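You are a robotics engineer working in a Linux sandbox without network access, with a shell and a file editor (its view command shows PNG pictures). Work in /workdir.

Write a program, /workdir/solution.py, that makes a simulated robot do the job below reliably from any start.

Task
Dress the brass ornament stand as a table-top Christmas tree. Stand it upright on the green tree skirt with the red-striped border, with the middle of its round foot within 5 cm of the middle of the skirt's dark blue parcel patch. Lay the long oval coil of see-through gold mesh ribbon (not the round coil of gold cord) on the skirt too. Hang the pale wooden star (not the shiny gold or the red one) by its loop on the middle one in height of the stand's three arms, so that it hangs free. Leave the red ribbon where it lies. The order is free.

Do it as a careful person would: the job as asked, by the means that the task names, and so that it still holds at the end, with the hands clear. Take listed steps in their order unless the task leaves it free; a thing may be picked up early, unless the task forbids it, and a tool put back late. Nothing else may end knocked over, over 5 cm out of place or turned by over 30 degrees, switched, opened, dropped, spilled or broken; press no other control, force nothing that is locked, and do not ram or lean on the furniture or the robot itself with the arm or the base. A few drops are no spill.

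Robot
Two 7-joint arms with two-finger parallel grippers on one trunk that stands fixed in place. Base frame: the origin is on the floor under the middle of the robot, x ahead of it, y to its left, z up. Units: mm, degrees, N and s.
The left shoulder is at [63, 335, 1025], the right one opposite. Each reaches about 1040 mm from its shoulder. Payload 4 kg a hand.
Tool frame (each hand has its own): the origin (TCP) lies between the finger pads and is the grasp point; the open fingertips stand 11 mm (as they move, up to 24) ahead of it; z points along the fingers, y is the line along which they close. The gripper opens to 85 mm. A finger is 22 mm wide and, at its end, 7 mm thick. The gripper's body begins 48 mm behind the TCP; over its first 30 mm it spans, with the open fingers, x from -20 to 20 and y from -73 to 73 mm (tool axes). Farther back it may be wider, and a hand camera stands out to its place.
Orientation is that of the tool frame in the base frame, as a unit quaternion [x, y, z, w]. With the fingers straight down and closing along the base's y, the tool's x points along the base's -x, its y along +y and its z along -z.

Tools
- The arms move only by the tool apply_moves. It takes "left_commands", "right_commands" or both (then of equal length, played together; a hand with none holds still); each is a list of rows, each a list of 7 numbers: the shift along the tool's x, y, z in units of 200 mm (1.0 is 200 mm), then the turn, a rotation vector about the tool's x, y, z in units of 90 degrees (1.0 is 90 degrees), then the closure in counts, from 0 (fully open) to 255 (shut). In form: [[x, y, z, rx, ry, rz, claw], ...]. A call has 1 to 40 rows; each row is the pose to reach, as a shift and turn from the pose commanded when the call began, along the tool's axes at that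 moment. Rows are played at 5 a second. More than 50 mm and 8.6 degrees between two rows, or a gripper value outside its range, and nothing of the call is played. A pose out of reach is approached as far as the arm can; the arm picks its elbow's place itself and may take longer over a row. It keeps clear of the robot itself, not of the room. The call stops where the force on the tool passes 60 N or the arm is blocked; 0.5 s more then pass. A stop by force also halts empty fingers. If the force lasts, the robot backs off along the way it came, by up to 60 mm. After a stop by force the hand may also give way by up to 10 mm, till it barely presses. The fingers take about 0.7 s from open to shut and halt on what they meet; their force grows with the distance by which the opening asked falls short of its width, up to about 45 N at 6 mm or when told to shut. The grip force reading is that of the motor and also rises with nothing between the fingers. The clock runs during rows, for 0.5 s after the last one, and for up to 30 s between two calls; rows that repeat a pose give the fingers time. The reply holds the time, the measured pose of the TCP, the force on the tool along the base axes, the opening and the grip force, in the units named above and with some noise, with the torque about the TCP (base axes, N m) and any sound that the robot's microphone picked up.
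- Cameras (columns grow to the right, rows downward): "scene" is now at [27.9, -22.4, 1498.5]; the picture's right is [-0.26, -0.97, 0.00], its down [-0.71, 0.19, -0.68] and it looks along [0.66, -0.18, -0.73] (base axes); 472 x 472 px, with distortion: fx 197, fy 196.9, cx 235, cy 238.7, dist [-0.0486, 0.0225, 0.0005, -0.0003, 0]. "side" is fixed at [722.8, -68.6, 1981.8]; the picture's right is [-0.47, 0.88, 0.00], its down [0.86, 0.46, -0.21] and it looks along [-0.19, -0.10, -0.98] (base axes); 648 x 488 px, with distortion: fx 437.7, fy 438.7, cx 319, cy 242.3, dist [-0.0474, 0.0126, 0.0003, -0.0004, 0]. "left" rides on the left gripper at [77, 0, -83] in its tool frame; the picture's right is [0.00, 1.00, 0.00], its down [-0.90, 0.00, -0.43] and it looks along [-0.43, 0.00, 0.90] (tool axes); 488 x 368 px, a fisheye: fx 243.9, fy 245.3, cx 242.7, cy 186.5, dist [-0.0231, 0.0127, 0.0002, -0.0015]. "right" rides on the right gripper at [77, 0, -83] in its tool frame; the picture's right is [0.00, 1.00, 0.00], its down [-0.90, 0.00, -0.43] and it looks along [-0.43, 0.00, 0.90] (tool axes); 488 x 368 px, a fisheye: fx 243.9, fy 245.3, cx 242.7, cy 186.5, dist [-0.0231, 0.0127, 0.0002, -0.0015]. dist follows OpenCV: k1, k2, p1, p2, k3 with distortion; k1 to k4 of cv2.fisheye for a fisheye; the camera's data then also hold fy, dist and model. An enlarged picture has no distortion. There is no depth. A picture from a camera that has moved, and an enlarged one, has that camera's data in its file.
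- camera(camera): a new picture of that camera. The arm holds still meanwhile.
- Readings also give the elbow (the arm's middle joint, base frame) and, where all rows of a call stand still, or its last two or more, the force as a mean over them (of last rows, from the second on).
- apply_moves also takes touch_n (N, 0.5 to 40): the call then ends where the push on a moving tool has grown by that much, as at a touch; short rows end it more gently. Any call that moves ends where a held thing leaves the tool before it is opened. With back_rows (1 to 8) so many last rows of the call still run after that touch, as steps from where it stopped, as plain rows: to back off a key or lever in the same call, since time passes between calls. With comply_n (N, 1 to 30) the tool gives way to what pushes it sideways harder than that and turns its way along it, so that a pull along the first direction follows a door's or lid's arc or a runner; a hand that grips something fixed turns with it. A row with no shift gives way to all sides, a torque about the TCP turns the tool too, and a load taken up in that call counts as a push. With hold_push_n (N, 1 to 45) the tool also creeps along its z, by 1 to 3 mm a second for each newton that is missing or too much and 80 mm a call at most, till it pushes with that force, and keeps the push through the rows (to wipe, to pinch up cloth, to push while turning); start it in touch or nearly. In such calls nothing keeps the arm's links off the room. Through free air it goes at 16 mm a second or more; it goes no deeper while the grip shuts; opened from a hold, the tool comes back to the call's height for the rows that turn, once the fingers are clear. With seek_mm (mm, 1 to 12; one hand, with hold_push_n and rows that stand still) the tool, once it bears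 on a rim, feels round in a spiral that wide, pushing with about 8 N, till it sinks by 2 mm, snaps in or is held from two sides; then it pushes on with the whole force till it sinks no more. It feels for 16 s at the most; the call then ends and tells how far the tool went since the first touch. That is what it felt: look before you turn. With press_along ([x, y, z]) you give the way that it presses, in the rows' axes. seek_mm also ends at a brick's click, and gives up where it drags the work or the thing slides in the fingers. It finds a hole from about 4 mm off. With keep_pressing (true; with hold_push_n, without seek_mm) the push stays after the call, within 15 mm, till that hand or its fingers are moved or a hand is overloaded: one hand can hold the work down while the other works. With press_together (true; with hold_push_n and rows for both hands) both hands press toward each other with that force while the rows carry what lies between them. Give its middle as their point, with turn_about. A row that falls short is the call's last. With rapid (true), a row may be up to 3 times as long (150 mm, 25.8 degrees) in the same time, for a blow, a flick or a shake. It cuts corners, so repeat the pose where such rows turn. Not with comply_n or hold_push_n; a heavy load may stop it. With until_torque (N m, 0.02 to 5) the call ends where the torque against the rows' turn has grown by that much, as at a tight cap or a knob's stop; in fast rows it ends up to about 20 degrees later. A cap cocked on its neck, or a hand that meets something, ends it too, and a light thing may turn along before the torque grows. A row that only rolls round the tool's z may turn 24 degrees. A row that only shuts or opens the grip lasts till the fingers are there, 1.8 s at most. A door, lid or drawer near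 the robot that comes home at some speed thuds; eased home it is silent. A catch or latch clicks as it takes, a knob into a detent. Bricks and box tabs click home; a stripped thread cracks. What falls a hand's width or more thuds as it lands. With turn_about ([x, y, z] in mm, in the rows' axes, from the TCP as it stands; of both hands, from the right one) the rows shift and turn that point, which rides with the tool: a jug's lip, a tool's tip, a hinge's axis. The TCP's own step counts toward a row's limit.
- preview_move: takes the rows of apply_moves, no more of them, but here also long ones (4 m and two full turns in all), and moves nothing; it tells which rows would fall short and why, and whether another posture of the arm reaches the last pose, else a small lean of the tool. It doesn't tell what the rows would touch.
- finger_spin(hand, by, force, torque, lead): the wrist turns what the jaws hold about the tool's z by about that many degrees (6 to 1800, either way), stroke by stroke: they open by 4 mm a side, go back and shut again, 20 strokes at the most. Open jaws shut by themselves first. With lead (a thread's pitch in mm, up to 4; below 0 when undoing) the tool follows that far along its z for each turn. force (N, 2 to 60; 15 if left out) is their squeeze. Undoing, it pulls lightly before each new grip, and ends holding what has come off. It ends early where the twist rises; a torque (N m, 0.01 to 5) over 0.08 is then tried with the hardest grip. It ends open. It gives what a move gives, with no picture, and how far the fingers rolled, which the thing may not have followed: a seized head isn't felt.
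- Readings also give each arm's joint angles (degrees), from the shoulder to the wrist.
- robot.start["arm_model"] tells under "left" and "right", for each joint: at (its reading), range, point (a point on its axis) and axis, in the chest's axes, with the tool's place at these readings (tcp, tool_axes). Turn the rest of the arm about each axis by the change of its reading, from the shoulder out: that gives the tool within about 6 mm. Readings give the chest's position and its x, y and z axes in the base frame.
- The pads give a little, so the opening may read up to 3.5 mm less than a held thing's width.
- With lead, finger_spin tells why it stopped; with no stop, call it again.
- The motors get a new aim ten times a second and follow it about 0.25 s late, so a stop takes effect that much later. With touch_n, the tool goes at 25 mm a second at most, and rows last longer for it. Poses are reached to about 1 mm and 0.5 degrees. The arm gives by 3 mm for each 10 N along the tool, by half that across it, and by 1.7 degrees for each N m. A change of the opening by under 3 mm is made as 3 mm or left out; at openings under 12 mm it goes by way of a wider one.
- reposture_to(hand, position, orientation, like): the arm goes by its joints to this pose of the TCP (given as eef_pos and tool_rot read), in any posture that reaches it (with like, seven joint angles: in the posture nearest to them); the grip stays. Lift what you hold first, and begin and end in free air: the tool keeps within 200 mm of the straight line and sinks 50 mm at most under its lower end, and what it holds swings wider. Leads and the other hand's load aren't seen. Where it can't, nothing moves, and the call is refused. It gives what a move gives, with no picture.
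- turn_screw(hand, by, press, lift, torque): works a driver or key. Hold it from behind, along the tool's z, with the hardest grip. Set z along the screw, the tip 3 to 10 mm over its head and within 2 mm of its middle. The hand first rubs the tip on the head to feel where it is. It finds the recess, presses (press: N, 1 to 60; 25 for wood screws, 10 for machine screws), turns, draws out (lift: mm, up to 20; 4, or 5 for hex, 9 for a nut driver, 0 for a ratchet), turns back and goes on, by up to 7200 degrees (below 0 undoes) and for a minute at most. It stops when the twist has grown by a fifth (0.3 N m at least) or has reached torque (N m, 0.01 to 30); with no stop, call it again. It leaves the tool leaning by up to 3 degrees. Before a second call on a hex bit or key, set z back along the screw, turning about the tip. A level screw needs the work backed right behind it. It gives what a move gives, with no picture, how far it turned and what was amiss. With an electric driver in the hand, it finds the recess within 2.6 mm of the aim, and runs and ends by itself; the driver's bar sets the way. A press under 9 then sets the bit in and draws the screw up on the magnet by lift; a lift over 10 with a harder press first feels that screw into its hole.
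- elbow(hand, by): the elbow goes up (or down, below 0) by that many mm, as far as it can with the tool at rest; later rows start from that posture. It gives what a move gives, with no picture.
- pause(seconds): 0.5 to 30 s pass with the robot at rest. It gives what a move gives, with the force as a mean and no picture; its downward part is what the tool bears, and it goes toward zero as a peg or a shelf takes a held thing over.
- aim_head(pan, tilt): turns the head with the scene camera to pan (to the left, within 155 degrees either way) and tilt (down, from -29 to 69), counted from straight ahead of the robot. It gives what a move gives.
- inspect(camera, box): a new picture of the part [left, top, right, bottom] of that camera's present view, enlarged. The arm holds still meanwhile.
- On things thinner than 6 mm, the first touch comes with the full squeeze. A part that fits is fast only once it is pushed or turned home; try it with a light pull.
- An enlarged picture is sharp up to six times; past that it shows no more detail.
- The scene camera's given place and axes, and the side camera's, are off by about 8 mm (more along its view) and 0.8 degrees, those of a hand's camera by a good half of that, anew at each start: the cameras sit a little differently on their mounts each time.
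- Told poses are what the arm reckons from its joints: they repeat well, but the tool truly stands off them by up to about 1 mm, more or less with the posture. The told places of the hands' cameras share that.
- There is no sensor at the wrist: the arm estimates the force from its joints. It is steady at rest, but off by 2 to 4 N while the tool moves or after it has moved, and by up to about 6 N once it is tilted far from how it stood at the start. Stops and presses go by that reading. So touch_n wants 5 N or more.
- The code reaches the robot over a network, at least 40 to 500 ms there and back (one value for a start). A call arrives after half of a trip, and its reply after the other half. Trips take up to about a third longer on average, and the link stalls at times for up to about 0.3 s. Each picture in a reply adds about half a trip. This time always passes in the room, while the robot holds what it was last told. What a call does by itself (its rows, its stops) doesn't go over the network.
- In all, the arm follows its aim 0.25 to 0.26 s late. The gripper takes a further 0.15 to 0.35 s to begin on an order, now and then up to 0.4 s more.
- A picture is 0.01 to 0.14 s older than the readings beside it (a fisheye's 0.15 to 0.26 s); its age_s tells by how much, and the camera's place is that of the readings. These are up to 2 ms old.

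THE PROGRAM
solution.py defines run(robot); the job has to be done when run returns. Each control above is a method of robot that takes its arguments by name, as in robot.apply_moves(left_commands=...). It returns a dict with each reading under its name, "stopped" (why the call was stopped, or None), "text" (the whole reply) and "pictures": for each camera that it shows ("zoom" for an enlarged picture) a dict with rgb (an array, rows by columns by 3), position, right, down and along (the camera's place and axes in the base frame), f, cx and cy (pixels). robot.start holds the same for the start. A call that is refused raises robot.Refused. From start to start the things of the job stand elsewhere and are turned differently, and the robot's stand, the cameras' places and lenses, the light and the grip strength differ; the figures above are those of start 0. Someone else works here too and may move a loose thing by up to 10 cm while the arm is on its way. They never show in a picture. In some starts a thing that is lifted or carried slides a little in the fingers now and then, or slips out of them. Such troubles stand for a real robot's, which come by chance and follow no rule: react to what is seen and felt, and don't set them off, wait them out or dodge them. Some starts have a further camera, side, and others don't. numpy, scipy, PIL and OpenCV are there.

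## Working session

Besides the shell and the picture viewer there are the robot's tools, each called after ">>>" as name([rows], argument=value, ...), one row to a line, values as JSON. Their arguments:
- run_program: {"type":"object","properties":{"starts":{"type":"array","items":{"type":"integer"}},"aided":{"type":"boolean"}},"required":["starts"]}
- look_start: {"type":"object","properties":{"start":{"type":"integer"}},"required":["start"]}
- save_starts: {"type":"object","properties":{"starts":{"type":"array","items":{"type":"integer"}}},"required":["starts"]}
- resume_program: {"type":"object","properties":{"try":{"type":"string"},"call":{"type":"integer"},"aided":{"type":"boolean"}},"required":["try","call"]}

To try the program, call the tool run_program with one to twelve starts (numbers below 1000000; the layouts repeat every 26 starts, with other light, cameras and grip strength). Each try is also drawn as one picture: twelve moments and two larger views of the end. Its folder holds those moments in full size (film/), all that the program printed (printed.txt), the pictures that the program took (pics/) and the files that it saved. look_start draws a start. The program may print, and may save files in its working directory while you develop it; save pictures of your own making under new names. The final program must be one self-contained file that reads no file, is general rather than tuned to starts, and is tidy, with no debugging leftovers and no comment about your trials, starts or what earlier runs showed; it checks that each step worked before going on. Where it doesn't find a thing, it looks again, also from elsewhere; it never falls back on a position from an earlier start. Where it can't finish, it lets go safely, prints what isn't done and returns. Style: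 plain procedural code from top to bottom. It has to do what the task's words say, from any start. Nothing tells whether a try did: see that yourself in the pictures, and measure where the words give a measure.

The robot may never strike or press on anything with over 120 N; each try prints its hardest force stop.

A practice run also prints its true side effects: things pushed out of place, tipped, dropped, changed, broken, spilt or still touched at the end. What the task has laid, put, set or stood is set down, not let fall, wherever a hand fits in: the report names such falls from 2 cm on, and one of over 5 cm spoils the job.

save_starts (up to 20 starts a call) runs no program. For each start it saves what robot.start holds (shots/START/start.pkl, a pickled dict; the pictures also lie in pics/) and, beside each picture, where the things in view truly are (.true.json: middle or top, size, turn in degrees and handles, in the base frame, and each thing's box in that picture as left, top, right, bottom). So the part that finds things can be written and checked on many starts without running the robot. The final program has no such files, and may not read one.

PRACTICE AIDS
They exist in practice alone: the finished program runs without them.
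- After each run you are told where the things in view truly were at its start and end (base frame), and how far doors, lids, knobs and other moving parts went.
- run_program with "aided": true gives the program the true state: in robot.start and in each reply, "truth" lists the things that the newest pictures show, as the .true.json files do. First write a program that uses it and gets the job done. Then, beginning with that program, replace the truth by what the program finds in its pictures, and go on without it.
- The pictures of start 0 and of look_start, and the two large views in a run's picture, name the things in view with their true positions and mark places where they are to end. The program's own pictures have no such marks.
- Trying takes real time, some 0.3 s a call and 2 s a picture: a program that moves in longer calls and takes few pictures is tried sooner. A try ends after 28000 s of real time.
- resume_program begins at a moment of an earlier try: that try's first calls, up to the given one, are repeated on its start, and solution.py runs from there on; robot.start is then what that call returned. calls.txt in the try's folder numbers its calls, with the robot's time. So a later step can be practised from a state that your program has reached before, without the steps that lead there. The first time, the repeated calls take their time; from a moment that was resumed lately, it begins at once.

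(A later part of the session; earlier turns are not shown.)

```bash
cd /workdir && cat sol/p3_job.py
```

```text
# ---------------------------------------------------------------- looking round

# For each thing: its finder, the height of its middle, the radius to enlarge, and the camera's distance and dips.
SIGHTS = {"stand": (find_stand, 170, 270, 480, (30, 40, 50)), "coil": (find_coil, 30, 0, 450, (35, 45, 55)),
          "star": (find_star, 0, 140, 280, (60, 75, 90))}


def snap(robot, hand, around=None, radius=0.0):
    """A hand's picture, and with it an enlarged one of the ball round a point if that gains detail."""
    pictures = [develop(keep(robot.camera(camera=hand))["pictures"][hand], hand)]
    if radius:
        whole = pictures[0]
        half = whole["f"] * np.arctan2(radius, np.linalg.norm(around - whole["position"]))
        box = np.clip(project(whole, around) + [[-half], [half]], 0, np.array(whole["rgb"].shape[1::-1]) - 1).astype(int)
        if half < 150 and min(box[1] - box[0]) > 1.2 * half:
            pictures.append(develop(keep(robot.inspect(camera=hand, box=box.ravel().tolist()))["pictures"]["zoom"], hand))
    return pictures


def viewpoints(target, bearings, dips, distance):
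    """Tool poses from which the hand's camera sees a point from a distance, clear of the fingers."""
    bearings, dips = grid(bearings, dips).T
    rots = aim(bearings, dips)
    return target - distance * aim(bearings, dips + 14)[:, :, 2] - rots @ CAMERA_AT, rots


def tool_bearing(hand):
    return bearing_of(tool_pose(hand)[1][:, 1]) + 90


def park(robot, hand):
    """Take a hand out of the way; from there the left one's camera sees the patch and the table beyond it."""
    if hand == "right":
        return go_to(robot, hand, shoulder(hand) + [250, -250, 180], aim(-25.0, 70.0))
    return go_to(robot, hand, *viewpoints(world["patch"] + 170 * UP, (-70, -62, -55), (8, 15), 600))


def survey_from(robot, hand, inward):
    """A picture of the table from high up, so far from the hand's shoulder toward the other."""
    place = shoulder(hand) + [330, -inward * np.sign(shoulder(hand)[1]), 215]
    go_to(robot, hand, np.tile(place, (3, 1)), aim(np.zeros(3), np.array([50.0, 55, 60])))
    return snap(robot, hand)


def survey(robot):
    """Raise the hands and find the table, the skirt and, where they show, the other things."""
    world["table"], pictures = shoulder("left")[2] + 130, []   # until the table is seen, the hands keep high
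    for hand in ("right", "left"):
        shift_by(robot, hand, max(shoulder(hand)[2] + 200 - tool_pose(hand)[0][2], 1) * UP)
    for spread in (0, 60, -60):
        for hand, inward in (("right", -80), ("left", -30), ("left", 170), ("right", 120)):
            pictures += survey_from(robot, hand, inward + spread)
        if find_skirt(pictures):
            world.update({name: sight[0](pictures) for name, sight in SIGHTS.items()})
            return True
    return False


def apart(a, b):
    """How far two poses differ, in mm and degrees; a half turn does not count, as the coil looks the same after one."""
    return np.inf if a is None or b is None else np.linalg.norm(a[:2] - b[:2]) + abs(wrap(2 * (a[3] - b[3]))) / 2


def note(name, found):
    """Keep a thing's pose if it was found; gives how far that is from its last pose."""
    last, world[name] = world[name], world[name] if found is None else found
    return apart(last, found)


def follow_skirt(pictures):
    """Look for the skirt's outline round its last place; if it has been moved, the patch has gone with it."""
    last, rays, span = np.r_[world["patch"], 0], heading(np.arange(0.0, 360, 5)), np.arange(-120, 121, 15)
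    reach = (depth_in("skirt", last[:3] + np.arange(600)[:, None, None] * rays) > 0).sum(0)
    spokes = (reach[:, None] + [-12, 12])[..., None] * rays[:, None]
    poses, scores = best_poses(pictures, outline_of(spokes, fall_of("skirt")), last + grid(span, span, [0], np.arange(-40, 41, 5)),
                               np.diag([15, 15, 0, 5])[[0, 1, 3]], 10, levels=3)
    if scores[0] > 0.6 and apart(poses[0], last) > 22:
        world.update(patch=poses[0, :3], skirt=placed(widened(world["skirt"] - last[:2], 3), poses[:1])[0, :, :2])


def glance(robot, hand, name):
    """Look for a thing round its last place from where the hand is; gives how far off that place it is."""
    finder, middle, radius, _, _ = SIGHTS[name]
    return note(name, finder(snap(robot, hand, world[name][:3] + middle * UP, radius), world[name]))


def locate(robot, hand, name):
    """Look at a thing from near by; if it is not there, look from lower down and other sides, then over the whole table."""
    finder, middle, _, distance, dips = SIGHTS[name]
    last, tried = world[name], []
    for inward in (None, None, None, 150, None, -50, 330, None):
        if inward is not None:
            note(name, finder(survey_from(robot, hand, inward)))
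        if world[name] is None:
            continue
        target = world[name][:3] + middle * UP
        bearings = bearing_of(target - shoulder(hand)) + np.arange(-90, 91, 15)
        if name == "coil":   # the mesh shows well only from across its length
            bearings = bearings[np.abs(wrap(2 * (bearings - world["coil"][3]))) > 100]
        others = [b for b in bearings if all(abs(wrap(b - t)) > 25 for t in tried[-2:])]
        go_to(robot, hand, *viewpoints(target, others or bearings, (30, 40) if tried and inward is None else dips, distance))
        tried.append(tool_bearing(hand))
        off = glance(robot, hand, name)
        if off < 40 or off < np.inf and glance(robot, hand, name) < 15:
            return True
    world[name] = last
    return False


# ---------------------------------------------------------------- the stand

POLE_GRIP, POLE_DIP, POLE_LIFT = 85.0, 22.0, 38.0     # where the hand takes the pole, its dip, and how far it lifts
HANG_DIP, HANG_START, HANG_REACH = 5.0, 150.0, 70.0   # the hand's dip, and the loop's first and last distance from the pole
ARM_BEARINGS = np.arange(245.0, 276, 5)               # with the middle arm to the right, no arm is in the ribbon's way


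def hang_pose(stand, reach, loop=HELD_LOOP):
    """The tool pose that puts the held loop round the middle arm's line, so far from the pole."""
    rot = aim(stand[..., 3] + 180, HANG_DIP, -HELD_TURN)
    centre = stand[..., :3] + (MIDDLE_ARM + ARM_TIP[1] / 2) * UP + reach * heading(stand[..., 3])
    return centre - rot @ loop, rot


def hang_postures(stands):
    """Postures from which the star can be hung on these stands: which stand, and with what ease."""
    q, index = postures("right", *hang_pose(stands, HANG_START))
    route = [(hang_pose(stands[index], r)[0], stands[index, 3] + 180) for r in (HANG_START, HANG_REACH, HANG_START + 30)]
    return q, index, rehearse("right", q, route, HANG_DIP, -HELD_TURN)


def coil_gap(places):
    """The room between the coil and the stand's foot, were the foot at these places."""
    if world["coil"] is None:
        return np.full(np.shape(places)[:-1], 999.0)
    return coil_distance(world["coil"], places) - FOOT_RADIUS


def stand_spot():
    """Where the foot is to go: just beyond the patch's middle, to leave room for the coil, and clear of the coil."""
    spots = world["patch"] + np.vstack([r * heading(np.arange(0.0, 360, 15)) for r in range(0, 25, 3)])
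    best = world["patch"] + 15 * unit(world["patch"] * [1, 1, 0])
    return spots[np.argmax(np.minimum(coil_gap(spots), 15) - 0.5 * np.linalg.norm(spots - best, axis=1))]


def stand_is_placed():
    stand = world["stand"]
    return stand is not None and np.linalg.norm(stand[:2] - world["patch"][:2]) < 32 and np.linalg.norm(stand[4:]) < 3.5


def stand_is_turned():
    return np.abs(wrap(world["stand"][3] - ARM_BEARINGS)).min() < 3 and hang_postures(world["stand"][None])[2].max(initial=0) > 12


def stand_route(foot, spot, takes, leaves):
    """The tool's places and bearings, for rows of bearings."""
    grip = POLE_GRIP * UP + 0 * heading(takes)
    return [(foot + grip - 150 * aim(takes, 10.0)[..., 2], takes), (foot + grip, takes), (foot + grip + POLE_LIFT * UP, takes),
            (np.r_[spot[:2], foot[2] + POLE_LIFT] + grip, leaves), (spot + grip, leaves),
            (spot + grip - 150 * aim(leaves, 10.0)[..., 2], leaves)]


def plan_stand(spot, failed):
    """Choose the bearings along which the hand takes and leaves the stand, and the arm's first posture."""
    stand = world["stand"]
    _, index, ease = hang_postures(with_bearings(spot[None], ARM_BEARINGS))
    ease = np.array([ease[index == k].max(initial=0) for k in range(len(ARM_BEARINGS))])
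    wanted = ARM_BEARINGS[ease >= min(25, ease.max())].mean()
    takes = bearing_of(stand[:3] - shoulder("right")) + np.arange(-70.0, 71, 10)
    takes = takes[np.abs(wrap(takes + 180 - stand[3] - STAND_ARMS[0][0])) > 55]   # not under the lowest arm
    q, index = postures("right", stand_route(stand[:3], spot, takes, takes)[0][0], aim(takes, POLE_DIP), each=10)
    leaves = bearing_of(spot - shoulder("right")) + np.arange(-60.0, 61, 10)
    free = clearance("right", q) > 8 if len(q) else np.zeros(0, bool)
    if not free.any():
        return None
    q, takes, leaves = np.repeat(q[free], 13, axis=0), np.repeat(takes[index[free]], 13), np.tile(leaves, free.sum())
    leaves += (wanted - stand[3] - leaves + takes + 5) % 10 - 5
    ease = rehearse("right", q, stand_route(stand[:3], spot, takes, leaves), POLE_DIP, load=STAND_MASS)
    miss, repeats = np.abs(wrap(stand[3] + leaves - takes - wanted)), sum(np.abs(wrap(takes - take)) < 15 for take in failed)
    merit = (np.minimum(ease, 22) - 0.35 * miss - 20 * (miss > 11) - 100 * (ease < 6) - 15 * repeats
             - 0.02 * np.abs(leaves - takes) - 0.02 * np.abs(q - joints("right")).sum(1))
    best = np.argmax(merit)
    return (takes[best], leaves[best], q[best]) if ease[best] >= 6 else None


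def holds_pole():
    return 9 < now["right_opening"] < 20


def take_pole(robot, bearing):
    """Close in on the pole in two steps, looking before each, and grip it."""
    for back, allowed, speed, touch in ((70, 30, 80, None), (0, 15, 35, 8)):
        if note("stand", find_post(snap(robot, "right"), world["stand"])) > allowed:
            return False
        lean = axes_of(widened([world["stand"]], 6)[0] * [0, 0, 0, 0, 1, 1])
        place = world["stand"][:3] + lean @ (POLE_GRIP * UP - back * aim(bearing, 10.0)[:, 2])
        if not move(robot, "right", place, lean @ aim(bearing, POLE_DIP), speed, touch):
            return False
    set_grip(robot, "right", SHUT)
    return holds_pole()


def sight_sag(robot, turn, default):
    """How much lower than at a fresh grip the held stand hangs, to the left hand's camera."""
    expected = np.r_[tool_pose("right")[0] - POLE_GRIP * UP, tool_bearing("right") + turn]
    found = find_held_stand(snap(robot, "left", expected[:3] + 150 * UP, 240), expected)
    return default if found is None else expected[2] - found[2]


def guide_stand(robot, lift, over, turn):
    """Lift the stand and carry it in short legs. Where the pole has slid, rise by as much before going on.

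    If the hand does not bear the stand and no slide is seen, the stand has tilted in the fingers: the carry ends there.
    """
    start, end = np.r_[lift], np.r_[over]
    legs = int(max(np.linalg.norm(end[:3] - start[:3]) / 35, abs(end[3] - start[3]) / 25)) + 1
    stops, zero, slide = list(np.linspace(start, end, legs + 1)[1:]), sight_sag(robot, turn, 0.0), 0.0
    borne = now["right_contact_force"][2] / 2 - 9.81 * STAND_MASS / 3
    for _ in range(legs + 3 * TRIES):
        here = tool_pose("right")[0]
        if here[2] < start[2] + slide - 9:
            if not move(robot, "right", np.r_[here[:2], start[2] + slide], speed=70):
                return
        elif not stops or now["right_contact_force"][2] > borne:
            return
        elif move(robot, "right", stops[0][:3] + slide * UP, aim(stops[0][3], POLE_DIP), speed=35, touch=7):
            stops.pop(0)
        if not holds_pole():
            return
        slide = max(sight_sag(robot, turn, zero + slide) - zero, 0)


def carry_stand(robot, failed):
    """Take the stand by its pole, stand it on the patch and draw back. A bearing that did not serve is added to failed."""
    spot = stand_spot()
    plan = plan_stand(spot, failed)
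    if plan is None:
        return
    take, leave, posture = plan
    failed.append(take)
    if not travel(robot, "right", posture):
        return
    if take_pole(robot, take):
        turn = world["stand"][3] - take
        guide_stand(robot, *stand_route(world["stand"][:3], spot, take, leave)[2:4], turn)
        if tool_pose("right")[0][2] > spot[2] + POLE_GRIP + POLE_LIFT / 2:
            failed.pop()
        shift_by(robot, "right", -(POLE_LIFT + 25) * UP, speed=15, touch=7)   # a pole that has slipped may still hang in the hand
        world["stand"] = np.r_[tool_pose("right")[0][:2], spot[2], tool_bearing("right") + turn]
        set_grip(robot, "right", OPEN)
        if tool_pose("right")[0][2] > spot[2] + POLE_GRIP + 15:
            move(robot, "right", world["stand"][:3] + POLE_GRIP * UP, speed=40, touch=7)
    set_grip(robot, "right", OPEN)
    back = 150 - np.linalg.norm((world["stand"][:3] - tool_pose("right")[0])[:2])
    shift_by(robot, "right", -max(back, 1) * aim(tool_bearing("right"), 10.0)[:, 2], speed=90)


def place_stand(robot, dressed=False):
    failed = []
    for attempt in range(TRIES + 1):
        if not locate(robot, "right", "stand"):
            return False
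        follow_skirt(snap(robot, "right"))
        if stand_is_placed() and (dressed or stand_is_turned()) or attempt == TRIES:
            return stand_is_placed()
        carry_stand(robot, failed)


# ---------------------------------------------------------------- the star

# The ways to take the star between a point and the opposite side, as the hand's turn and dip; the first suits hanging.
GRASPS = [(turn, dip) for dip in (90.0, 65.0, 45.0) for turn in (HELD_TURN, -18.0, 54.0, -54.0, 126.0, -126.0, 162.0, -162.0)]


def grasp_pose(star, grasp, back):
    """The tool pose so far back from where the open fingertips reach the star's underside."""
    (turn, dip), axes = grasp, axes_of(star)
    rot = aim(turn, dip)
    middle = (STAR_POINT - STAR_POINT * np.cos(np.pi / 5)) / 2 * np.cos(np.radians(5 * turn - 90)) * heading(turn - 90)
    return star[:3] + axes @ (middle + (11 * rot[2, 0] - FINGERTIP * rot[2, 2]) * UP - back * rot[:, 2]), axes @ rot


def choose_grasp(failed):
    """The grasp with room for the hand that has failed least, the plainest first."""
    q, index = postures("right", *zip(*(grasp_pose(world["star"], grasp, 30) for grasp in GRASPS)), each=12)
    if not len(q):
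        return GRASPS[0]
    failures = np.array([sum(1 + (other == grasp) for other in failed if (other[0] - grasp[0]) % 180 == 0) for grasp in GRASPS])
    room = np.minimum(clearance("right", q), 4) + np.minimum(slack("right", q), 15)
    return GRASPS[index[np.argmax(room - 0.3 * index - 3 * (index > 0) - 6 * failures[index])]]


def pick_star(robot, failed):
    """Take the lying star and lift it; gives the grasp if it is held. Grasps that do not take are added to failed."""
    grasp = choose_grasp(failed)
    if not go_to(robot, "right", *grasp_pose(world["star"], grasp, 120)):
        failed.append(grasp)
        return None
    ready = all(glance(robot, "right", "star") < allowed and move(robot, "right", *grasp_pose(world["star"], grasp, back), 80, touch)
                for back, allowed, touch in ((45, 40, None), (25, 12, 7)))
    failed.append(grasp)
    ground, rot = grasp_pose(world["star"], grasp, 0)
    if ready:
        move(robot, "right", ground + 15 * rot[:, 2], speed=12, touch=6)
    if ready and (ground - tool_pose("right")[0]) @ rot[:, 2] < 6:
        shift_by(robot, "right", -4.5 * rot[:, 2], speed=30)   # the fingertips come forward as they close
        set_grip(robot, "right", HALF_SHUT)   # on a miss, fingers that shut would pinch up the cloth
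    if holds_star():
        failed.clear()
    else:
        set_grip(robot, "right", OPEN)
    move(robot, "right", ground - 100 * rot[:, 2], speed=70)
    return grasp if holds_star() else None


def put_star_down(robot, grasp, place):
    """Lay the held star flat at a free place on the table."""
    poses = [grasp_pose(np.r_[place + 80 * UP, bearing, 0, 0], grasp, 0) for bearing in range(0, 360, 30)]
    go_to(robot, "right", *map(np.array, zip(*poses)), carrying=True)
    height = tool_pose("right")[0][2]
    if holds_star():
        shift_by(robot, "right", (world["table"] - height) * UP, speed=25, touch=6)
    set_grip(robot, "right", OPEN)
    world["star"] = np.r_[tool_pose("right")[0][:2], world["table"], tool_bearing("right") - grasp[0], 0, 0]
    move(robot, "right", np.r_[tool_pose("right")[0][:2], height + 1], speed=80)


def sight_loop(robot, near):
    """Pictures through the held star's loop, and the loop's middle in the tool frame."""
    tcp, rot = tool_pose("right")
    pictures = snap(robot, "right", tcp + rot @ (HELD_LOOP + [-15, -5, 0]), 60)
    return pictures, find_held_loop(pictures, near) if holds_star() else None


def thread_loop(robot, wary):
    """From in front of the middle arm, pass the loop over it; gives the loop's height above the arm if it is on."""
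    pictures, loop = sight_loop(robot, HELD_LOOP)
    if loop is None or note("stand", find_arms(pictures, world["stand"])) == np.inf and wary:
        return None
    stand = world["stand"]
    for reach, touch in ((ARM_TIP[0] + 18, None), (HANG_REACH, 6)):
        glide(robot, "right", [hang_pose(stand, max(reach, ARM_TIP[0] + 14), loop), hang_pose(stand, reach, loop)], 40, touch)
        _, loop = sight_loop(robot, loop)
        if loop is None:
            return None
    tcp, rot = tool_pose("right")
    offset = tcp + rot @ loop - stand[:3] - MIDDLE_ARM * UP
    out, across = offset @ heading(stand[3]), offset @ heading(stand[3] + 90)
    return offset[2] if np.hypot(across, offset[2]) < LOOP_ROOM + 2 and out < ARM_LENGTH - 10 else None


def thread_star(robot, wary):
    """Bring the held star's loop onto the middle arm, lower it, let go and draw back; tells whether it was let go there."""
    q, _, ease = hang_postures(world["stand"][None])
    if not travel(robot, "right", q, np.where(ease > 5, comfort("right", q) + 0.5 * np.minimum(ease, 20), -np.inf), True):
        return False
    for _ in range(3):
        start, height = tool_pose("right")[0], thread_loop(robot, wary)
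        out = heading(world["stand"][3])
        if height is not None:
            shift_by(robot, "right", -max(height + LOOP_ROOM - 2, 0.5) * UP, speed=20)
            set_grip(robot, "right", OPEN)
            shift_by(robot, "right", (HANG_START + 30 - HANG_REACH) * out, speed=60)
            return True
        if not holds_star():
            break
        shift_by(robot, "right", ((start - tool_pose("right")[0]) @ out + 3) * out, speed=30, touch=7)
    return False


def star_hangs(robot):
    """Look for the star under the middle arm, from where the hand is and then from either side."""
    stand = world["stand"]
    middle = stand[:3] + (MIDDLE_ARM - LOOP_AT) * UP + HANG_REACH * heading(stand[3])
    for side in (0, 1, -1):
        if side:
            go_to(robot, "right", *viewpoints(middle, stand[3] + 180 + side * np.array([10, 25, 40]), (5, 20), 300))
        if find_hung_star(snap(robot, "right", middle, 110), stand) is not None:
            return True
    return False


def hang_star(robot):
    failed, home, wary = [], None, True
    for _ in range(3 * TRIES):
        if not locate(robot, "right", "star"):
            return star_hangs(robot)
        home = world["star"][:3] if home is None else home
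        grasp = pick_star(robot, failed)
        if grasp is None:
            set_grip(robot, "right", OPEN)
            continue
        let_go = grasp == GRASPS[0] and thread_star(robot, wary)
        place, expected = tool_pose("right")[0], world["stand"]
        if holds_star():
            put_star_down(robot, grasp, home)
            if grasp == GRASPS[0] and place_stand(robot):
                wary = apart(expected, world["stand"]) > 20
            continue
        if not let_go:
            set_grip(robot, "right", OPEN)
        out = np.linalg.norm(place[:2] - expected[:2])
        if out < HANG_START:
            shift_by(robot, "right", (HANG_START + 30 - out) * heading(expected[3]), speed=60)
        if out < HANG_START + 50 and star_hangs(robot):
            return True
        world["star"] = np.r_[place[:2], world["table"], 0, 0, 0]
    return False


# ---------------------------------------------------------------- the ribbon

# Places on the coil's walls that take in all its turns, from its middle; the first keeps its loose ends in best.
PINCHES = np.array([[100.0, -42, 42], [100, 46, 42], [40, -42, 42], [40, 46, 42], [-20, 46, 42]])


def coil_margin(coil):
    """How far the coil stays inside the skirt's outline."""
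    return depth_in("skirt", np.array(coil_axis(coil))).min() - COIL_OUTER


def tree_place():
    return world["stand"][:3] if stand_is_placed() else world["patch"]


def ribbon_is_laid():
    return coil_margin(world["coil"]) > -20 and coil_gap(tree_place()) > -20


def coil_bed(bearing):
    """Where a coil with this bearing lies best on the skirt, with the stand on its right."""
    beside = np.r_[tree_place()[:2], world["patch"][2]] + (FOOT_RADIUS + COIL_OUTER + 16) * heading(bearing + 90)
    return max((np.r_[beside + t * heading(bearing), bearing] for t in range(-150, 150, 5)), key=coil_margin)


def ribbon_route(coil, bed, pinch):
    """The tool's places and bearings round the stand. The lifted coil droops, so it is drawn upright as it comes down."""
    pivot, (take, leave) = tree_place(), (pose[:3] + turned(pinch, pose[3]) for pose in (coil, bed))
    first, last = turned(take + 160 * UP - pivot, -coil[3]), turned(leave + 130 * UP - pivot, -bed[3])
    swing = [(pivot + turned(offset, bearing), bearing)
             for offset, bearing in zip(np.linspace(first, last, 5), np.linspace(coil[3], bed[3], 5))]
    return [(take + 90 * UP, coil[3]), (take, coil[3]), *swing,
            (leave + turned([0, -0.7 * pinch[1], 80], bed[3]), bed[3]), (leave, bed[3]), (leave + 90 * UP, bed[3])]


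def plan_ribbon():
    """Choose a bed for the coil before the stand; gives the pinch, the tool's route, its dip and the arm's posture."""
    coil, beds = world["coil"], [coil_bed(bearing) for bearing in np.arange(105.0, 126, 5)]
    coil[3] += 180 * ((tree_place() - coil[:3]) @ heading(coil[3] + 90) > 0)   # so that the stand is on its right
    coil[3] = 115 + wrap(coil[3] - 115)
    for pinch in PINCHES:
        plans = []
        for dip in np.arange(55.0, 81, 5):
            routes = [ribbon_route(coil, bed, pinch) for bed in beds]
            q, _ = postures("left", routes[0][0][0], aim(coil[3], dip))
            for bed, route in zip(beds, routes):
                ease = rehearse("left", q, route, dip, near_stand=False)
                merit = np.minimum(ease, 25) - 0.03 * np.abs(q - joints("left")).sum(1) - 0.05 * np.abs(q[:, 2])
                merit += 0.7 * min(coil_margin(bed), 22) - 0.5 * abs(bed[3] - 115) - 0.2 * abs(dip - 70)
                plans += [(merit[k], pinch, route, dip, q[k]) for k in np.flatnonzero(ease > 6)]
        if plans:
            return max(plans, key=lambda plan: plan[0])[1:]
    return None


def holds_ribbon():
    return now["left_opening"] > 1


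def carry_ribbon(robot, wary):
    """Pinch the coil's wall and lay the coil on its bed; the hand ends open and above the table."""
    plan = plan_ribbon()
    if plan is None or not travel(robot, "left", plan[3]):
        return
    pinch, route, dip, _ = plan
    if wary and not coil_is_under(snap(robot, "left"), world["coil"], np.sign(pinch[1])):
        return
    _, take, lift, *swing, low, leave, away = [(p, aim(b, dip)) for p, b in route]
    if move(robot, "left", *take, speed=60, touch=12):
        set_grip(robot, "left", SHUT)
        for poses, speed in (([lift], 60), (swing, 110), ([low, leave], 55)):
            if not (holds_ribbon() and glide(robot, "left", poses, speed)):
                break
        place, bearing = tool_pose("left")[0], tool_bearing("left")
        if holds_ribbon() and place[2] > leave[0][2] + 8:
            move(robot, "left", np.r_[place[:2], leave[0][2]], speed=40, touch=8)
        world["coil"] = np.r_[(place - turned(pinch, bearing))[:2], world["patch"][2], bearing]
        set_grip(robot, "left", 80)
    move(robot, "left", np.r_[tool_pose("left")[0][:2], away[0][2]], speed=80)
    set_grip(robot, "left", OPEN)


def lay_ribbon(robot):
    if stand_is_placed():   # seen from near by, its foot tells the skirt's height better than the patch did
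        world["patch"][2], world["table"] = world["stand"][2], world["stand"][2] - SKIRT_THICK
    for attempt in range(TRIES + 1):
        expected = world["coil"]
        if not locate(robot, "left", "coil"):
            return False
        if ribbon_is_laid() or attempt == TRIES:
            return ribbon_is_laid()
        carry_ribbon(robot, wary=attempt == 0 or apart(expected, world["coil"]) > 30)


# ---------------------------------------------------------------- the job

def let_go(robot):
    """Lower whatever a hand still holds until it rests, and open the hand."""
    for hand in ("left", "right"):
        if now[hand + " grip"] != OPEN:
            move(robot, hand, np.r_[tool_pose(hand)[0][:2], world["table"] + 20], speed=25, touch=7)
            set_grip(robot, hand, OPEN)


def run(robot):
    now.clear()
    world.clear()
    keep(robot.start)
    learn_arms(robot.start)
    now["left grip"] = now["right grip"] = OPEN
    stood = hung = laid = False
    try:
        if survey(robot):
            park(robot, "left")
            for last in (False, True):   # the second round checks that all still holds, and mends what does not
                stood = place_stand(robot, hung)
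                hung = stood and (hung and star_hangs(robot) or hang_star(robot))
                park(robot, "right")
                laid = (hung or last) and lay_ribbon(robot)
                park(robot, "left")
    except robot.Refused as refusal:
        print("The robot refused a call:", refusal)
        let_go(robot)
    for done, step in ((stood, "the stand is not on the patch"), (laid, "the mesh ribbon is not on the skirt"),
                       (hung, "the wooden star does not hang on the middle arm")):
        if not done:
            print("Not done:", step)
```

```bash
cd /workdir && cat sol/p2_see.py
```

```text
# ---------------------------------------------------------------- pictures

def project(picture, points):
    """The pixel places of points, in a fisheye picture or an enlarged one."""
    x, y, z = np.moveaxis((points - picture["position"]).astype(np.float32) @ picture["axes"], -1, 0)
    if picture.get("model") == "fisheye":
        r = np.hypot(x, y) + 1e-6
        angle = np.arctan2(r, z)
        scale = angle * np.polyval(np.float32([*picture["dist"][::-1], 1]), angle * angle) / r
    else:
        scale = 1 / np.maximum(z, 1)
    return np.stack([picture["cx"] + picture["f"] * scale * x, picture["cy"] + picture.get("fy", picture["f"]) * scale * y], -1)


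def reframed(picture, origin, axes):
    """The picture with its camera's place and axes given in another frame."""
    return dict(picture, position=(picture["position"] - origin) @ axes, axes=np.float32(axes.T @ picture["axes"]))


def soften(layer, sigma):
    return cv2.GaussianBlur(layer, (0, 0), sigma) if sigma else layer


def edge_layer(rgb):
    """Each pixel's edge strength against its surroundings, as a vector along twice the edge's normal angle."""
    lab = soften(cv2.cvtColor(rgb / np.float32(255), cv2.COLOR_RGB2Lab), 0.7)
    gx, gy = cv2.Sobel(lab, -1, 1, 0), cv2.Sobel(lab, -1, 0, 1)
    vector = np.stack([(gx * gx - gy * gy).sum(2), 2 * (gx * gy).sum(2)], -1)
    strength = np.sqrt(np.linalg.norm(vector, axis=2)) + 1e-3
    return vector / (strength * (soften(strength, 3) + np.median(strength)))[..., None]


def free_view(picture, tcp, rot, opening):
    """Which pixels show the room, and neither the gripper nor the lens's rim."""
    rows, columns = np.indices(picture["rgb"].shape[:2])
    x, y = (columns - picture["cx"]) / picture["f"], (rows - picture["cy"]) / picture["f"]
    r = np.hypot(x, y) + 1e-6
    angle = r if picture.get("model") == "fisheye" else np.arctan(r)
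    sight = np.stack([x, y, r / np.tan(angle)], -1) @ picture["axes"].T @ rot
    eye, free = (picture["position"] - tcp) @ rot, angle < 1.05
    tip = FINGERTIP + 13 * np.sqrt(max(1 - opening / 85, 0))
    for level in (-11, 0, 12):
        _, across, ahead = np.moveaxis(eye + sight * ((level - eye[0]) / np.minimum(sight[..., :1], -1e-3)), -1, 0)
        outward = np.abs(across) - opening / 2
        free &= (ahead > -28) & ((outward < -2) | (ahead > tip + 2 - np.clip(1.5 * (outward - 9), 0, 27)))
    return free


def develop(picture, hand):
    """Set a hand's picture at its camera's true place and add the layers that the finders work on."""
    tcp, rot = tool_pose(hand)
    picture = dict(picture, axes=np.float32([picture["right"], picture["down"], picture["along"]]).T, edges=edge_layer(picture["rgb"]))
    if picture.get("model") == "fisheye" and now[hand + "_opening"] > 84.5:
        calibrate(hand, picture)
    picture["position"] = tcp + rot @ now.get(hand + " camera", CAMERA_AT)
    free = free_view(picture, tcp, rot, now[hand + "_opening"])
    red, green, blue = np.moveaxis(np.log(soften(np.float32(picture["rgb"]), 1) + 6), -1, 0)
    tint = np.stack([green, red - green, green - blue], -1)
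    bright = free & (green > np.percentile(green[free], 55))
    light, redness, yellowness = np.moveaxis(tint - np.median(tint[bright], axis=0), -1, 0)   # against the table's wood

    def near(value, middle, width):
        return np.exp(-((value - middle) / width) ** 4)

    felt = near(redness, -0.27, 0.16) * near(yellowness, 0.2, 0.25) * (light < -0.3)
    layers = dict(free=1, patch=near(redness, -0.1, 0.2) * near(yellowness, -0.45, 0.3) * (light < -0.6) - felt,
                  skirt=felt + (redness > 0.25) * (yellowness < 0),
                  gold=np.clip(yellowness / 0.25 - 0.3, 0, 1) * near(redness, 0.25 * yellowness, 0.17),
                  wood=near(redness, 0.03, 0.18) * near(yellowness, 0.1, 0.28) * (light > -0.5))
    picture.update({name: np.float32(layer * free) for name, layer in layers.items()}, edges=picture["edges"] * free[..., None])
    return picture


def sample(picture, name, pixels, sigma=0.0):
    """A layer's values at rows of pixel places, blurred by about so many pixels."""
    sigma = 1.5 ** round(np.log(sigma) / np.log(1.5)) if sigma > 0.6 else 0
    if (name, sigma) not in picture:
        layer = soften(picture[name], sigma)
        picture[name, sigma] = layer - soften(layer, 2.5 * sigma + 4) if name == "edges" else layer
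    return cv2.remap(picture[name, sigma], np.float32(np.clip(pixels, -9, 9999)), None, cv2.INTER_LINEAR)


# ---------------------------------------------------------------- fitting outlines

def grid(*axes):
    return np.stack(np.meshgrid(*axes, indexing="ij"), -1).reshape(-1, len(axes)).astype(float)


def strokes(corners, count):
    """A chain of lines cut into strokes, so many to a line; a stroke is a pair of points."""
    corners, t = np.asarray(corners, float), np.arange(count)[:, None, None] / count + [[0], [1 / count]]
    return (corners[:-1, None, None] + t * np.diff(corners, axis=0)[:, None, None]).reshape(-1, 2, 3)


def ring(radius, count, centre):
    return strokes(centre + radius * heading(np.linspace(0, 360, count + 1)), 1)


def edge_evidence(picture, ends, blur):
    """How well edges run along strokes."""
    a, b = np.moveaxis(project(picture, ends), 2, 0)
    (dx, dy), vector = np.moveaxis(b - a, -1, 0), sample(picture, "edges", (a + b) / 2, blur)
    return (vector[..., 0] * (dy * dy - dx * dx) - 2 * vector[..., 1] * dx * dy) / (dx * dx + dy * dy + 1), (a + b) / 2


def fall_of(layer):
    """The evidence that strokes lead from where a layer is strong to where it is weak."""
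    def evidence(picture, ends, blur):
        a, b = np.moveaxis(project(picture, ends), 2, 0)
        return sample(picture, layer, a, blur) - sample(picture, layer, b, blur), b
    return evidence


def scores_of(pictures, evidence, poses, blur=0.0):
    """The mean evidence for a thing at each of some poses; what the pictures do not show counts against it by half."""
    total, shown = np.zeros((2, len(poses)))
    for picture in pictures:
        sigma = blur * picture["f"] / np.linalg.norm(np.median(poses[:, :3], axis=0) - picture["position"])
        for part in (slice(first, first + 1000) for first in range(0, len(poses), 1000)):
            values, pixels = evidence(picture, poses[part], sigma)
            free = sample(picture, "free", pixels)
            total[part] += (values * free).mean(1)
            shown[part] += free.mean(1)
    return 2 * total / (shown + len(pictures))


def widened(rows, width):
    return np.pad(np.array(rows, float), ((0, 0), (0, width - len(rows[0]))))


def best_poses(pictures, evidence, poses, steps, blur, count=5, levels=5):
    """The poses that fit best, the best first, and their scores.

    The best few of the given poses climb, along the step vectors, in ever finer steps and sharper pictures.
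    """
    steps, scores, best = widened(steps, poses.shape[1]), scores_of(pictures, evidence, poses, blur), []
    for _ in range(min(count, len(poses))):
        best.append(poses[np.argmax(scores)])
        scores[(np.abs(poses - best[-1]) <= 1.5 * np.abs(steps).max(0))[:, np.any(steps, axis=0)].all(1)] -= 9
    best, moves = np.array(best), grid(*[(0, -1, 1)] * len(steps)) @ steps
    for scale in np.repeat(0.5 ** np.arange(1, levels + 1), 2):
        trials = best[:, None] + scale * moves
        scores = scores_of(pictures, evidence, trials.reshape(-1, poses.shape[1]), blur * scale).reshape(len(best), -1)
        best, scores = trials[np.arange(len(best)), scores.argmax(1)], scores.max(1)
    return best[np.argsort(-scores)], -np.sort(-scores)


def best_leaning(pictures, evidence, poses, steps, most, step, count):
    """As best_poses, for a thing that may lean so far from these poses."""
    leans = np.arange(-most, most + step / 2, step)
    poses = (widened(poses, 6)[:, None] + grid(*[[0]] * 4, leans, leans)).reshape(-1, 6)
    return best_poses(pictures, evidence, poses, np.vstack([widened(steps, 6), step * np.eye(6)[4:]]), 2, count)


def accepted(poses, scores, least):
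    return poses[0] if scores[0] >= least else None


def outline_of(ends, evidence=edge_evidence):
    """The evidence for a level thing with these strokes."""
    return lambda picture, poses, blur: evidence(picture, placed(ends, poses), blur)


def calibrate(hand, picture):
    """Find the camera's true place on its hand from the open finger pads in all its pictures so far."""
    pad = np.concatenate([strokes([[11, 44, 6], [11, 44, -26.6]], 12), strokes([[11, 49.1, 6], [11, 49.1, -26.6]], 12),
                          strokes([[11, 44, 7.7], [11, 49.1, 7.7]], 3), strokes([[11, 44, -26.6], [11, 49.1, -26.6]], 3),
                          strokes([[9, 42.5, -26.6], [-10.5, 42.5, -26.6], [-10.5, 42.5, 4]], 8),
                          strokes([[-6.5, 42.5, FINGERTIP], [7, 42.5, FINGERTIP]], 5)])
    pads = np.concatenate([pad, pad * [1, -1, 1]])
    now[hand + " edges"] = now.get(hand + " edges", 0) + picture["edges"]
    view = reframed(picture, picture["position"], tool_pose(hand)[1])
    view.update(edges=now[hand + " edges"], free=np.ones(picture["rgb"].shape[:2], np.float32))
    places = CAMERA_AT + grid(np.arange(-14, 15, 2), np.arange(-14, 15, 2), np.arange(-21, 22, 3))
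    now[hand + " camera"] = -best_poses([view], outline_of(pads), with_bearings(-places, [0]), 2.5 * np.eye(4)[:3], 0.9)[0][0, :3]


def table_places(near, step):
    """Places on the table or the skirt: those round a last known place, or else all."""
    span = np.arange(0, 900 if near is None else 135, step)
    xy = (world["patch"] if near is None else near)[:2] + grid(*[np.r_[-span[:0:-1], span]] * 2)
    xy = xy[depth_in("top", xy) > 0]
    return np.c_[xy, world["table"] + SKIRT_THICK * (depth_in("skirt", xy) > 0)]


def with_bearings(places, bearings):
    rows = np.repeat(places, len(bearings), axis=0)
    return np.c_[rows[:, :3], np.tile(bearings, len(places)), rows[:, 4:]]


def free_steps(picture, pose, step, turn):
    """Step vectors across and along the line of sight, and round the upright."""
    sight = unit(pose[:3] - picture["position"])
    across = unit(np.cross(sight, picture["axes"][:, 1]))
    return np.block([[step * np.array([across, np.cross(sight, across), 3 * sight]), np.zeros((3, 1))], [0, 0, 0, turn]])


# ---------------------------------------------------------------- finding the things

def trace(pictures, names, middle):
    """The convex outline of the largest level area round a place that is coloured as in these layers."""
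    span = np.arange(-900, 901, 5)
    ground = (middle + grid(span, span, [0])).reshape(len(span), len(span), 3)
    votes = sum(sample(p, name, project(p, ground)) for p in pictures for name in names)
    shown = sum(sample(p, "free", project(p, ground)) for p in pictures)
    area = cv2.morphologyEx(np.uint8(votes > 0.5 * shown + 0.1), cv2.MORPH_CLOSE, np.ones((3, 3)))
    _, labels, sizes, _ = cv2.connectedComponentsWithStats(cv2.morphologyEx(area, cv2.MORPH_OPEN, np.ones((3, 3))))
    largest = labels == 1 + np.argmax(sizes[1:, cv2.CC_STAT_AREA])
    return np.float64(cv2.convexHull(np.float32(ground[largest][:, :2]))[:, 0])


def find_skirt(pictures):
    """Find the parcel patch from several sides, and so the table's height; then trace the skirt and the table."""
    corners = np.array([[1, 1, 0], [-1, 1, 0], [-1, -1, 0], [1, -1, 0], [1, 1, 0]])
    square = np.stack([strokes(corners * (PATCH_HALVES + offset), 8).mean(1) for offset in (-5, 5)], 1)
    spokes = np.stack([radius * heading(np.arange(0.0, 360, 30)) for radius in (38, 90)], 1)
    places = grid(np.arange(300, 1050, 20), np.arange(-600, 600, 20), np.arange(-500, 0, 25) + shoulder("left")[2], [0])
    rough, _ = best_poses(pictures, outline_of(spokes, fall_of("patch")), places, np.diag([20, 20, 25, 0])[:3], 10, levels=2)
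    poses, scores = best_poses(pictures, outline_of(square, fall_of("patch")), with_bearings(rough, np.arange(0, 180, 10)),
                               np.diag([10, 10, 12, 10]), 8)
    if scores[0] < 0.65:
        return False
    patch, table = poses[0, :3], poses[0, :3] - SKIRT_THICK * UP
    world.update(patch=patch, table=table[2], skirt=trace(pictures, ["skirt"], patch), top=trace(pictures, ["skirt", "wood"], table))
    return True


def coil_evidence(picture, poses, blur):
    """How the gold tint falls across the coil's silhouette: its lower rim toward the camera, its upper rim away from it."""
    bearings = np.r_[np.linspace(-75, 75, 7), [90] * 7, np.linspace(105, 255, 7), [270] * 7]
    middles = (COIL_STRAIGHT - 8) * np.r_[[1] * 7, np.linspace(1, -1, 7), [-1] * 7, np.linspace(-1, 1, 7)][:, None] * heading(0.0)
    inner, outer = (placed(middles + (COIL_OUTER + offset) * heading(bearings), poses) for offset in (-22, 2))
    rise = COIL_HEIGHT * UP * (((outer - inner) * (picture["position"] - inner)).sum(-1, keepdims=True) < 0)
    inner, outer = project(picture, inner + rise), project(picture, outer + rise)
    return sample(picture, "gold", inner, blur) - sample(picture, "gold", outer, blur), inner


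def find_coil(pictures, near=None):
    """The coil's middle and the bearing of its long axis, away from the robot."""
    poses = with_bearings(table_places(near, 20), np.arange(-90, 90, 7.5))
    poses, scores = best_poses(pictures, coil_evidence, poses, np.diag([20, 20, 0, 7.5])[[0, 1, 3]], 14, levels=3)
    return accepted(poses, scores, 0.48)


def coil_is_under(pictures, coil, side):
    """Whether the view from above the wall on one side shows the coil's other wall and far bend where expected."""
    along, bend = np.arange(100, COIL_STRAIGHT + 1, 10), heading(np.arange(-60.0, 61, 15))
    mesh = np.r_[grid(along, [-50 * side], [25, 45]), [COIL_STRAIGHT, 0, 35] + 42 * bend]
    bare = np.r_[grid(along, [-5 * side], [0]), grid(along, [-90 * side], [COIL_HEIGHT]), [COIL_STRAIGHT, 0, COIL_HEIGHT] + 75 * bend]
    return scores_of(pictures, outline_of(np.stack([mesh, bare], 1), fall_of("gold")), coil[None], 3)[0] > 0.3


def rod_edges(rods, counts, eye):
    """Strokes along both edges of the silhouettes of rods, so many to an edge."""
    edges = []
    for (a, b, radius), count in zip(rods, counts):
        along = a[:, None, None] + (b - a)[:, None, None] * strokes([0 * UP, UP], count)[..., 2:]
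        side = radius * unit(np.cross(b - a, a - eye))[:, None, None]
        edges += [along + side, along - side]
    return np.concatenate(edges, 1)


def stand_outline(foot_count=36, rod_counts=(20, 7, 1, 7, 1, 7, 1)):
    """The evidence for the stand, from so many strokes round its foot and along each of its rods."""
    def evidence(picture, poses, blur):
        foot = placed(ring(FOOT_RADIUS, foot_count, FOOT_RIM * UP), poses)
        return edge_evidence(picture, np.concatenate([foot, rod_edges(stand_rods(poses), rod_counts, picture["position"])], 1), blur)
    return evidence


def best_posts(pictures, near, lean=()):
    """The places where the stand's foot and pole fit best."""
    places, evidence = with_bearings(table_places(near, 6), [0 if near is None else near[3]]), stand_outline(18, [7])
    places = np.c_[places, np.tile(lean, (len(places), 1))]
    posts, _ = best_poses(pictures, evidence, places, np.diag([6, 6, 0, 0])[:2], 3, count=10, levels=2)
    return best_poses(pictures, evidence, posts, free_steps(pictures[0], posts[0], 3, 0)[:3], 2, count=3, levels=4)


def find_post(pictures, near):
    """The stand's place from its foot and pole alone, with its bearing and lean as last seen."""
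    return accepted(*best_posts(pictures, near, near[4:]), 0.41)


def find_stand(pictures, near=None):
    """The middle of the stand's underside, the bearing of its middle arm and, if it does not stand level, its lean."""
    posts, bearings = best_posts(pictures, near)[0], np.arange(0, 360, 2)
    steps = free_steps(pictures[0], posts[0], 3, 4)
    poses, scores = best_poses(pictures, stand_outline(), with_bearings(posts, bearings), steps, 3, count=10)
    if scores[0] < (0.36 if near is None else 0.46):
        posts = best_leaning(pictures, stand_outline(18, [7]), posts, steps[:3], 12, 1.5, 4)[0][:2]
        posts = (posts[:, None] + np.arange(-3, 4)[:, None] * widened(steps, 6)[2] / 3).reshape(-1, 6)
        leaning, better = best_leaning(pictures, stand_outline(), with_bearings(posts, bearings), steps, 1.5, 1.5, 10)
        if better[0] > scores[0] + 0.08:
            poses, scores = leaning, better - 0.06
    return accepted(poses, scores, 0.3 if near is None else 0.38)


def find_held_stand(pictures, near):
    """The pose of the stand in the other hand: about as expected, or lower."""
    steps = np.array([free_steps(pictures[-1], near, 3, 0)[0], [0, 0, 3, 0], [0, 0, 0, 4]])
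    poses = near + grid(np.arange(-6, 7), np.arange(-38, 7), np.arange(-1, 2)) @ steps
    return accepted(*best_poses(pictures[-1:], stand_outline(), poses, steps, 3, levels=3), 0.25)


def find_arms(pictures, near):
    """The stand's pose made exact from its arms, seen along the middle one."""
    def evidence(picture, poses, blur):
        rods = [(poses[:, :3] + 220 * UP, poses[:, :3] + 350 * UP, POLE_RADIUS), *stand_rods(poses)[1:]]
        return edge_evidence(picture, rod_edges(rods, [8, 7, 1, 8, 3, 8, 2], picture["position"]), blur)

    steps = np.array([[*2 * heading(near[3] + 90), -1.2], [0, 0, 0, 1.2], [0, 0, 2, 0], [*4 * heading(near[3]), 0]])
    poses = near[:4] + grid(np.arange(-5, 6), np.arange(-7, 8), np.arange(-6, 7), [0]) @ steps
    return accepted(*best_poses(pictures[-1:], evidence, poses, steps, 1.2, count=8, levels=4), 0.39)


def star_outline(count):
    """The evidence for the star's upper face, from so many strokes to a side; seen edge-on, any line would fit it."""
    face = strokes(np.resize([STAR_POINT, STAR_NOTCH], 11)[:, None] * heading(np.arange(11) * 36.0) + STAR_THICK * UP, count)

    def evidence(picture, poses, blur):
        values, pixels = edge_evidence(picture, placed(face, poses), blur)
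        facing = (axes_of(poses)[:, :, 2] * unit(picture["position"] - poses[:, :3])).sum(1, keepdims=True)
        return values * np.clip(3 * facing, 0, 1), pixels
    return evidence


def loop_outline(centre):
    return outline_of(np.concatenate([ring(LOOP_RADIUS + side * LOOP_WIRE, 24, centre) for side in (-1, 1)]))


def wooden(pictures, places):
    """Those of some places round which the pictures show the colour of pale wood."""
    spots = np.array_split(places[:, None] + np.r_[0 * UP[None], 14 * heading(np.arange(0.0, 360, 60))] + STAR_THICK * UP, 4)
    wood, shown = (sum(np.concatenate([sample(p, name, project(p, part)) for part in spots]).mean(1) for p in pictures)
                   for name in ("wood", "free"))
    return places[wood > 0.6 * shown + 0.2]


def best_upright_stars(pictures, places):
    """The poses that fit best for a star that stands on its edge, with its face toward the camera."""
    facing = bearing_of(pictures[0]["position"] - places.mean(0)) + np.arange(-75, 76, 15)
    leans = np.vstack([tilt * heading(facing + 90)[:, :2] for tilt in (60, 85)])
    poses = (widened(with_bearings(places, np.arange(0, 72, 12)), 6)[:, None] + np.pad(leans, ((0, 0), (4, 0)))).reshape(-1, 6)
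    steps = np.vstack([widened(free_steps(pictures[-1], places.mean(0), 4, 12), 6), 14 * np.eye(6)[4:]])
    poses, _ = best_poses(pictures[-1:], star_outline(2), poses, steps, 2.5, count=20, levels=2)
    return best_poses(pictures, star_outline(4), poses, steps / 2, 1.5, count=4)


def find_star(pictures, near=None):
    """The middle of the wooden star's underside, the bearing of its loop, and how it leans."""
    ground = table_places(near, 5)
    places = wooden(pictures, ground) if near is None else np.vstack([ground, ground + 25 * UP, ground + 55 * UP])
    if not len(places):
        return None
    poses, _ = best_poses(pictures, star_outline(2), with_bearings(places, np.arange(0, 72, 12)),
                          np.diag([5, 5, 0, 12])[[0, 1, 3]], 2.5, count=12, levels=2)
    steps = free_steps(pictures[-1], poses[0], 2.5, 5)
    poses, scores = best_poses(pictures, star_outline(4), poses, steps, 1.5, count=8)
    if near is not None:
        leaning, better = best_leaning(pictures, star_outline(4), poses[:1], steps, 30, 10, 4)
        if np.hypot(*leaning[0, 4:]) > 5 and better[0] > 1.05 * scores[0]:
            poses, scores = leaning, better
    if near is not None and scores[0] < 0.75:
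        upright, better = best_upright_stars(pictures, ground + 32 * UP)
        if better[0] > 1.05 * scores[0]:
            poses, scores = upright, better
    poses = widened(poses[:1], 6) + grid([0], [0], [0], np.arange(0, 360, 72), [0], [0])
    loops = scores_of(pictures, loop_outline([LOOP_AT, 0, STAR_THICK / 2]), poses, 0.7)
    return accepted(poses[np.argsort(-loops)], scores, 0.35 if near is None else 0.55)


def find_held_loop(pictures, near):
    """The middle of the held star's loop in the right hand's tool frame; where it is expected, less evidence will do."""
    view = reframed(pictures[-1], *tool_pose("right"))
    poses = with_bearings(HELD_LOOP + grid(np.arange(-32, 21, 2), np.arange(-24, 25, 2), np.arange(-30, 21, 5)), [0])
    poses, scores = best_poses([view], loop_outline(0 * UP), poses, free_steps(view, HELD_LOOP, 2, 0)[:3], 1.2)
    return accepted(poses[:, :3], scores, 0.25 if np.linalg.norm(poses[0, :3] - near) < 5 else 0.36)


def find_hung_star(pictures, stand):
    """The star's pose under the middle arm, in axes up, across and outward, from where its loop lets it hang."""
    axes = np.stack([UP, heading(stand[3] - 90), heading(stand[3])], 1)
    origin = stand[:3] + (MIDDLE_ARM - LOOP_ROOM - LOOP_AT) * UP
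    poses = grid(np.arange(-9, 10, 3), np.arange(-15, 16, 3), np.arange(15, 106, 6), np.arange(-12, 13, 6))
    views = [reframed(picture, origin, axes) for picture in pictures]
    return accepted(*best_poses(views, star_outline(4), poses, np.diag([3, 3, 6, 6]), 2), 0.43)
```

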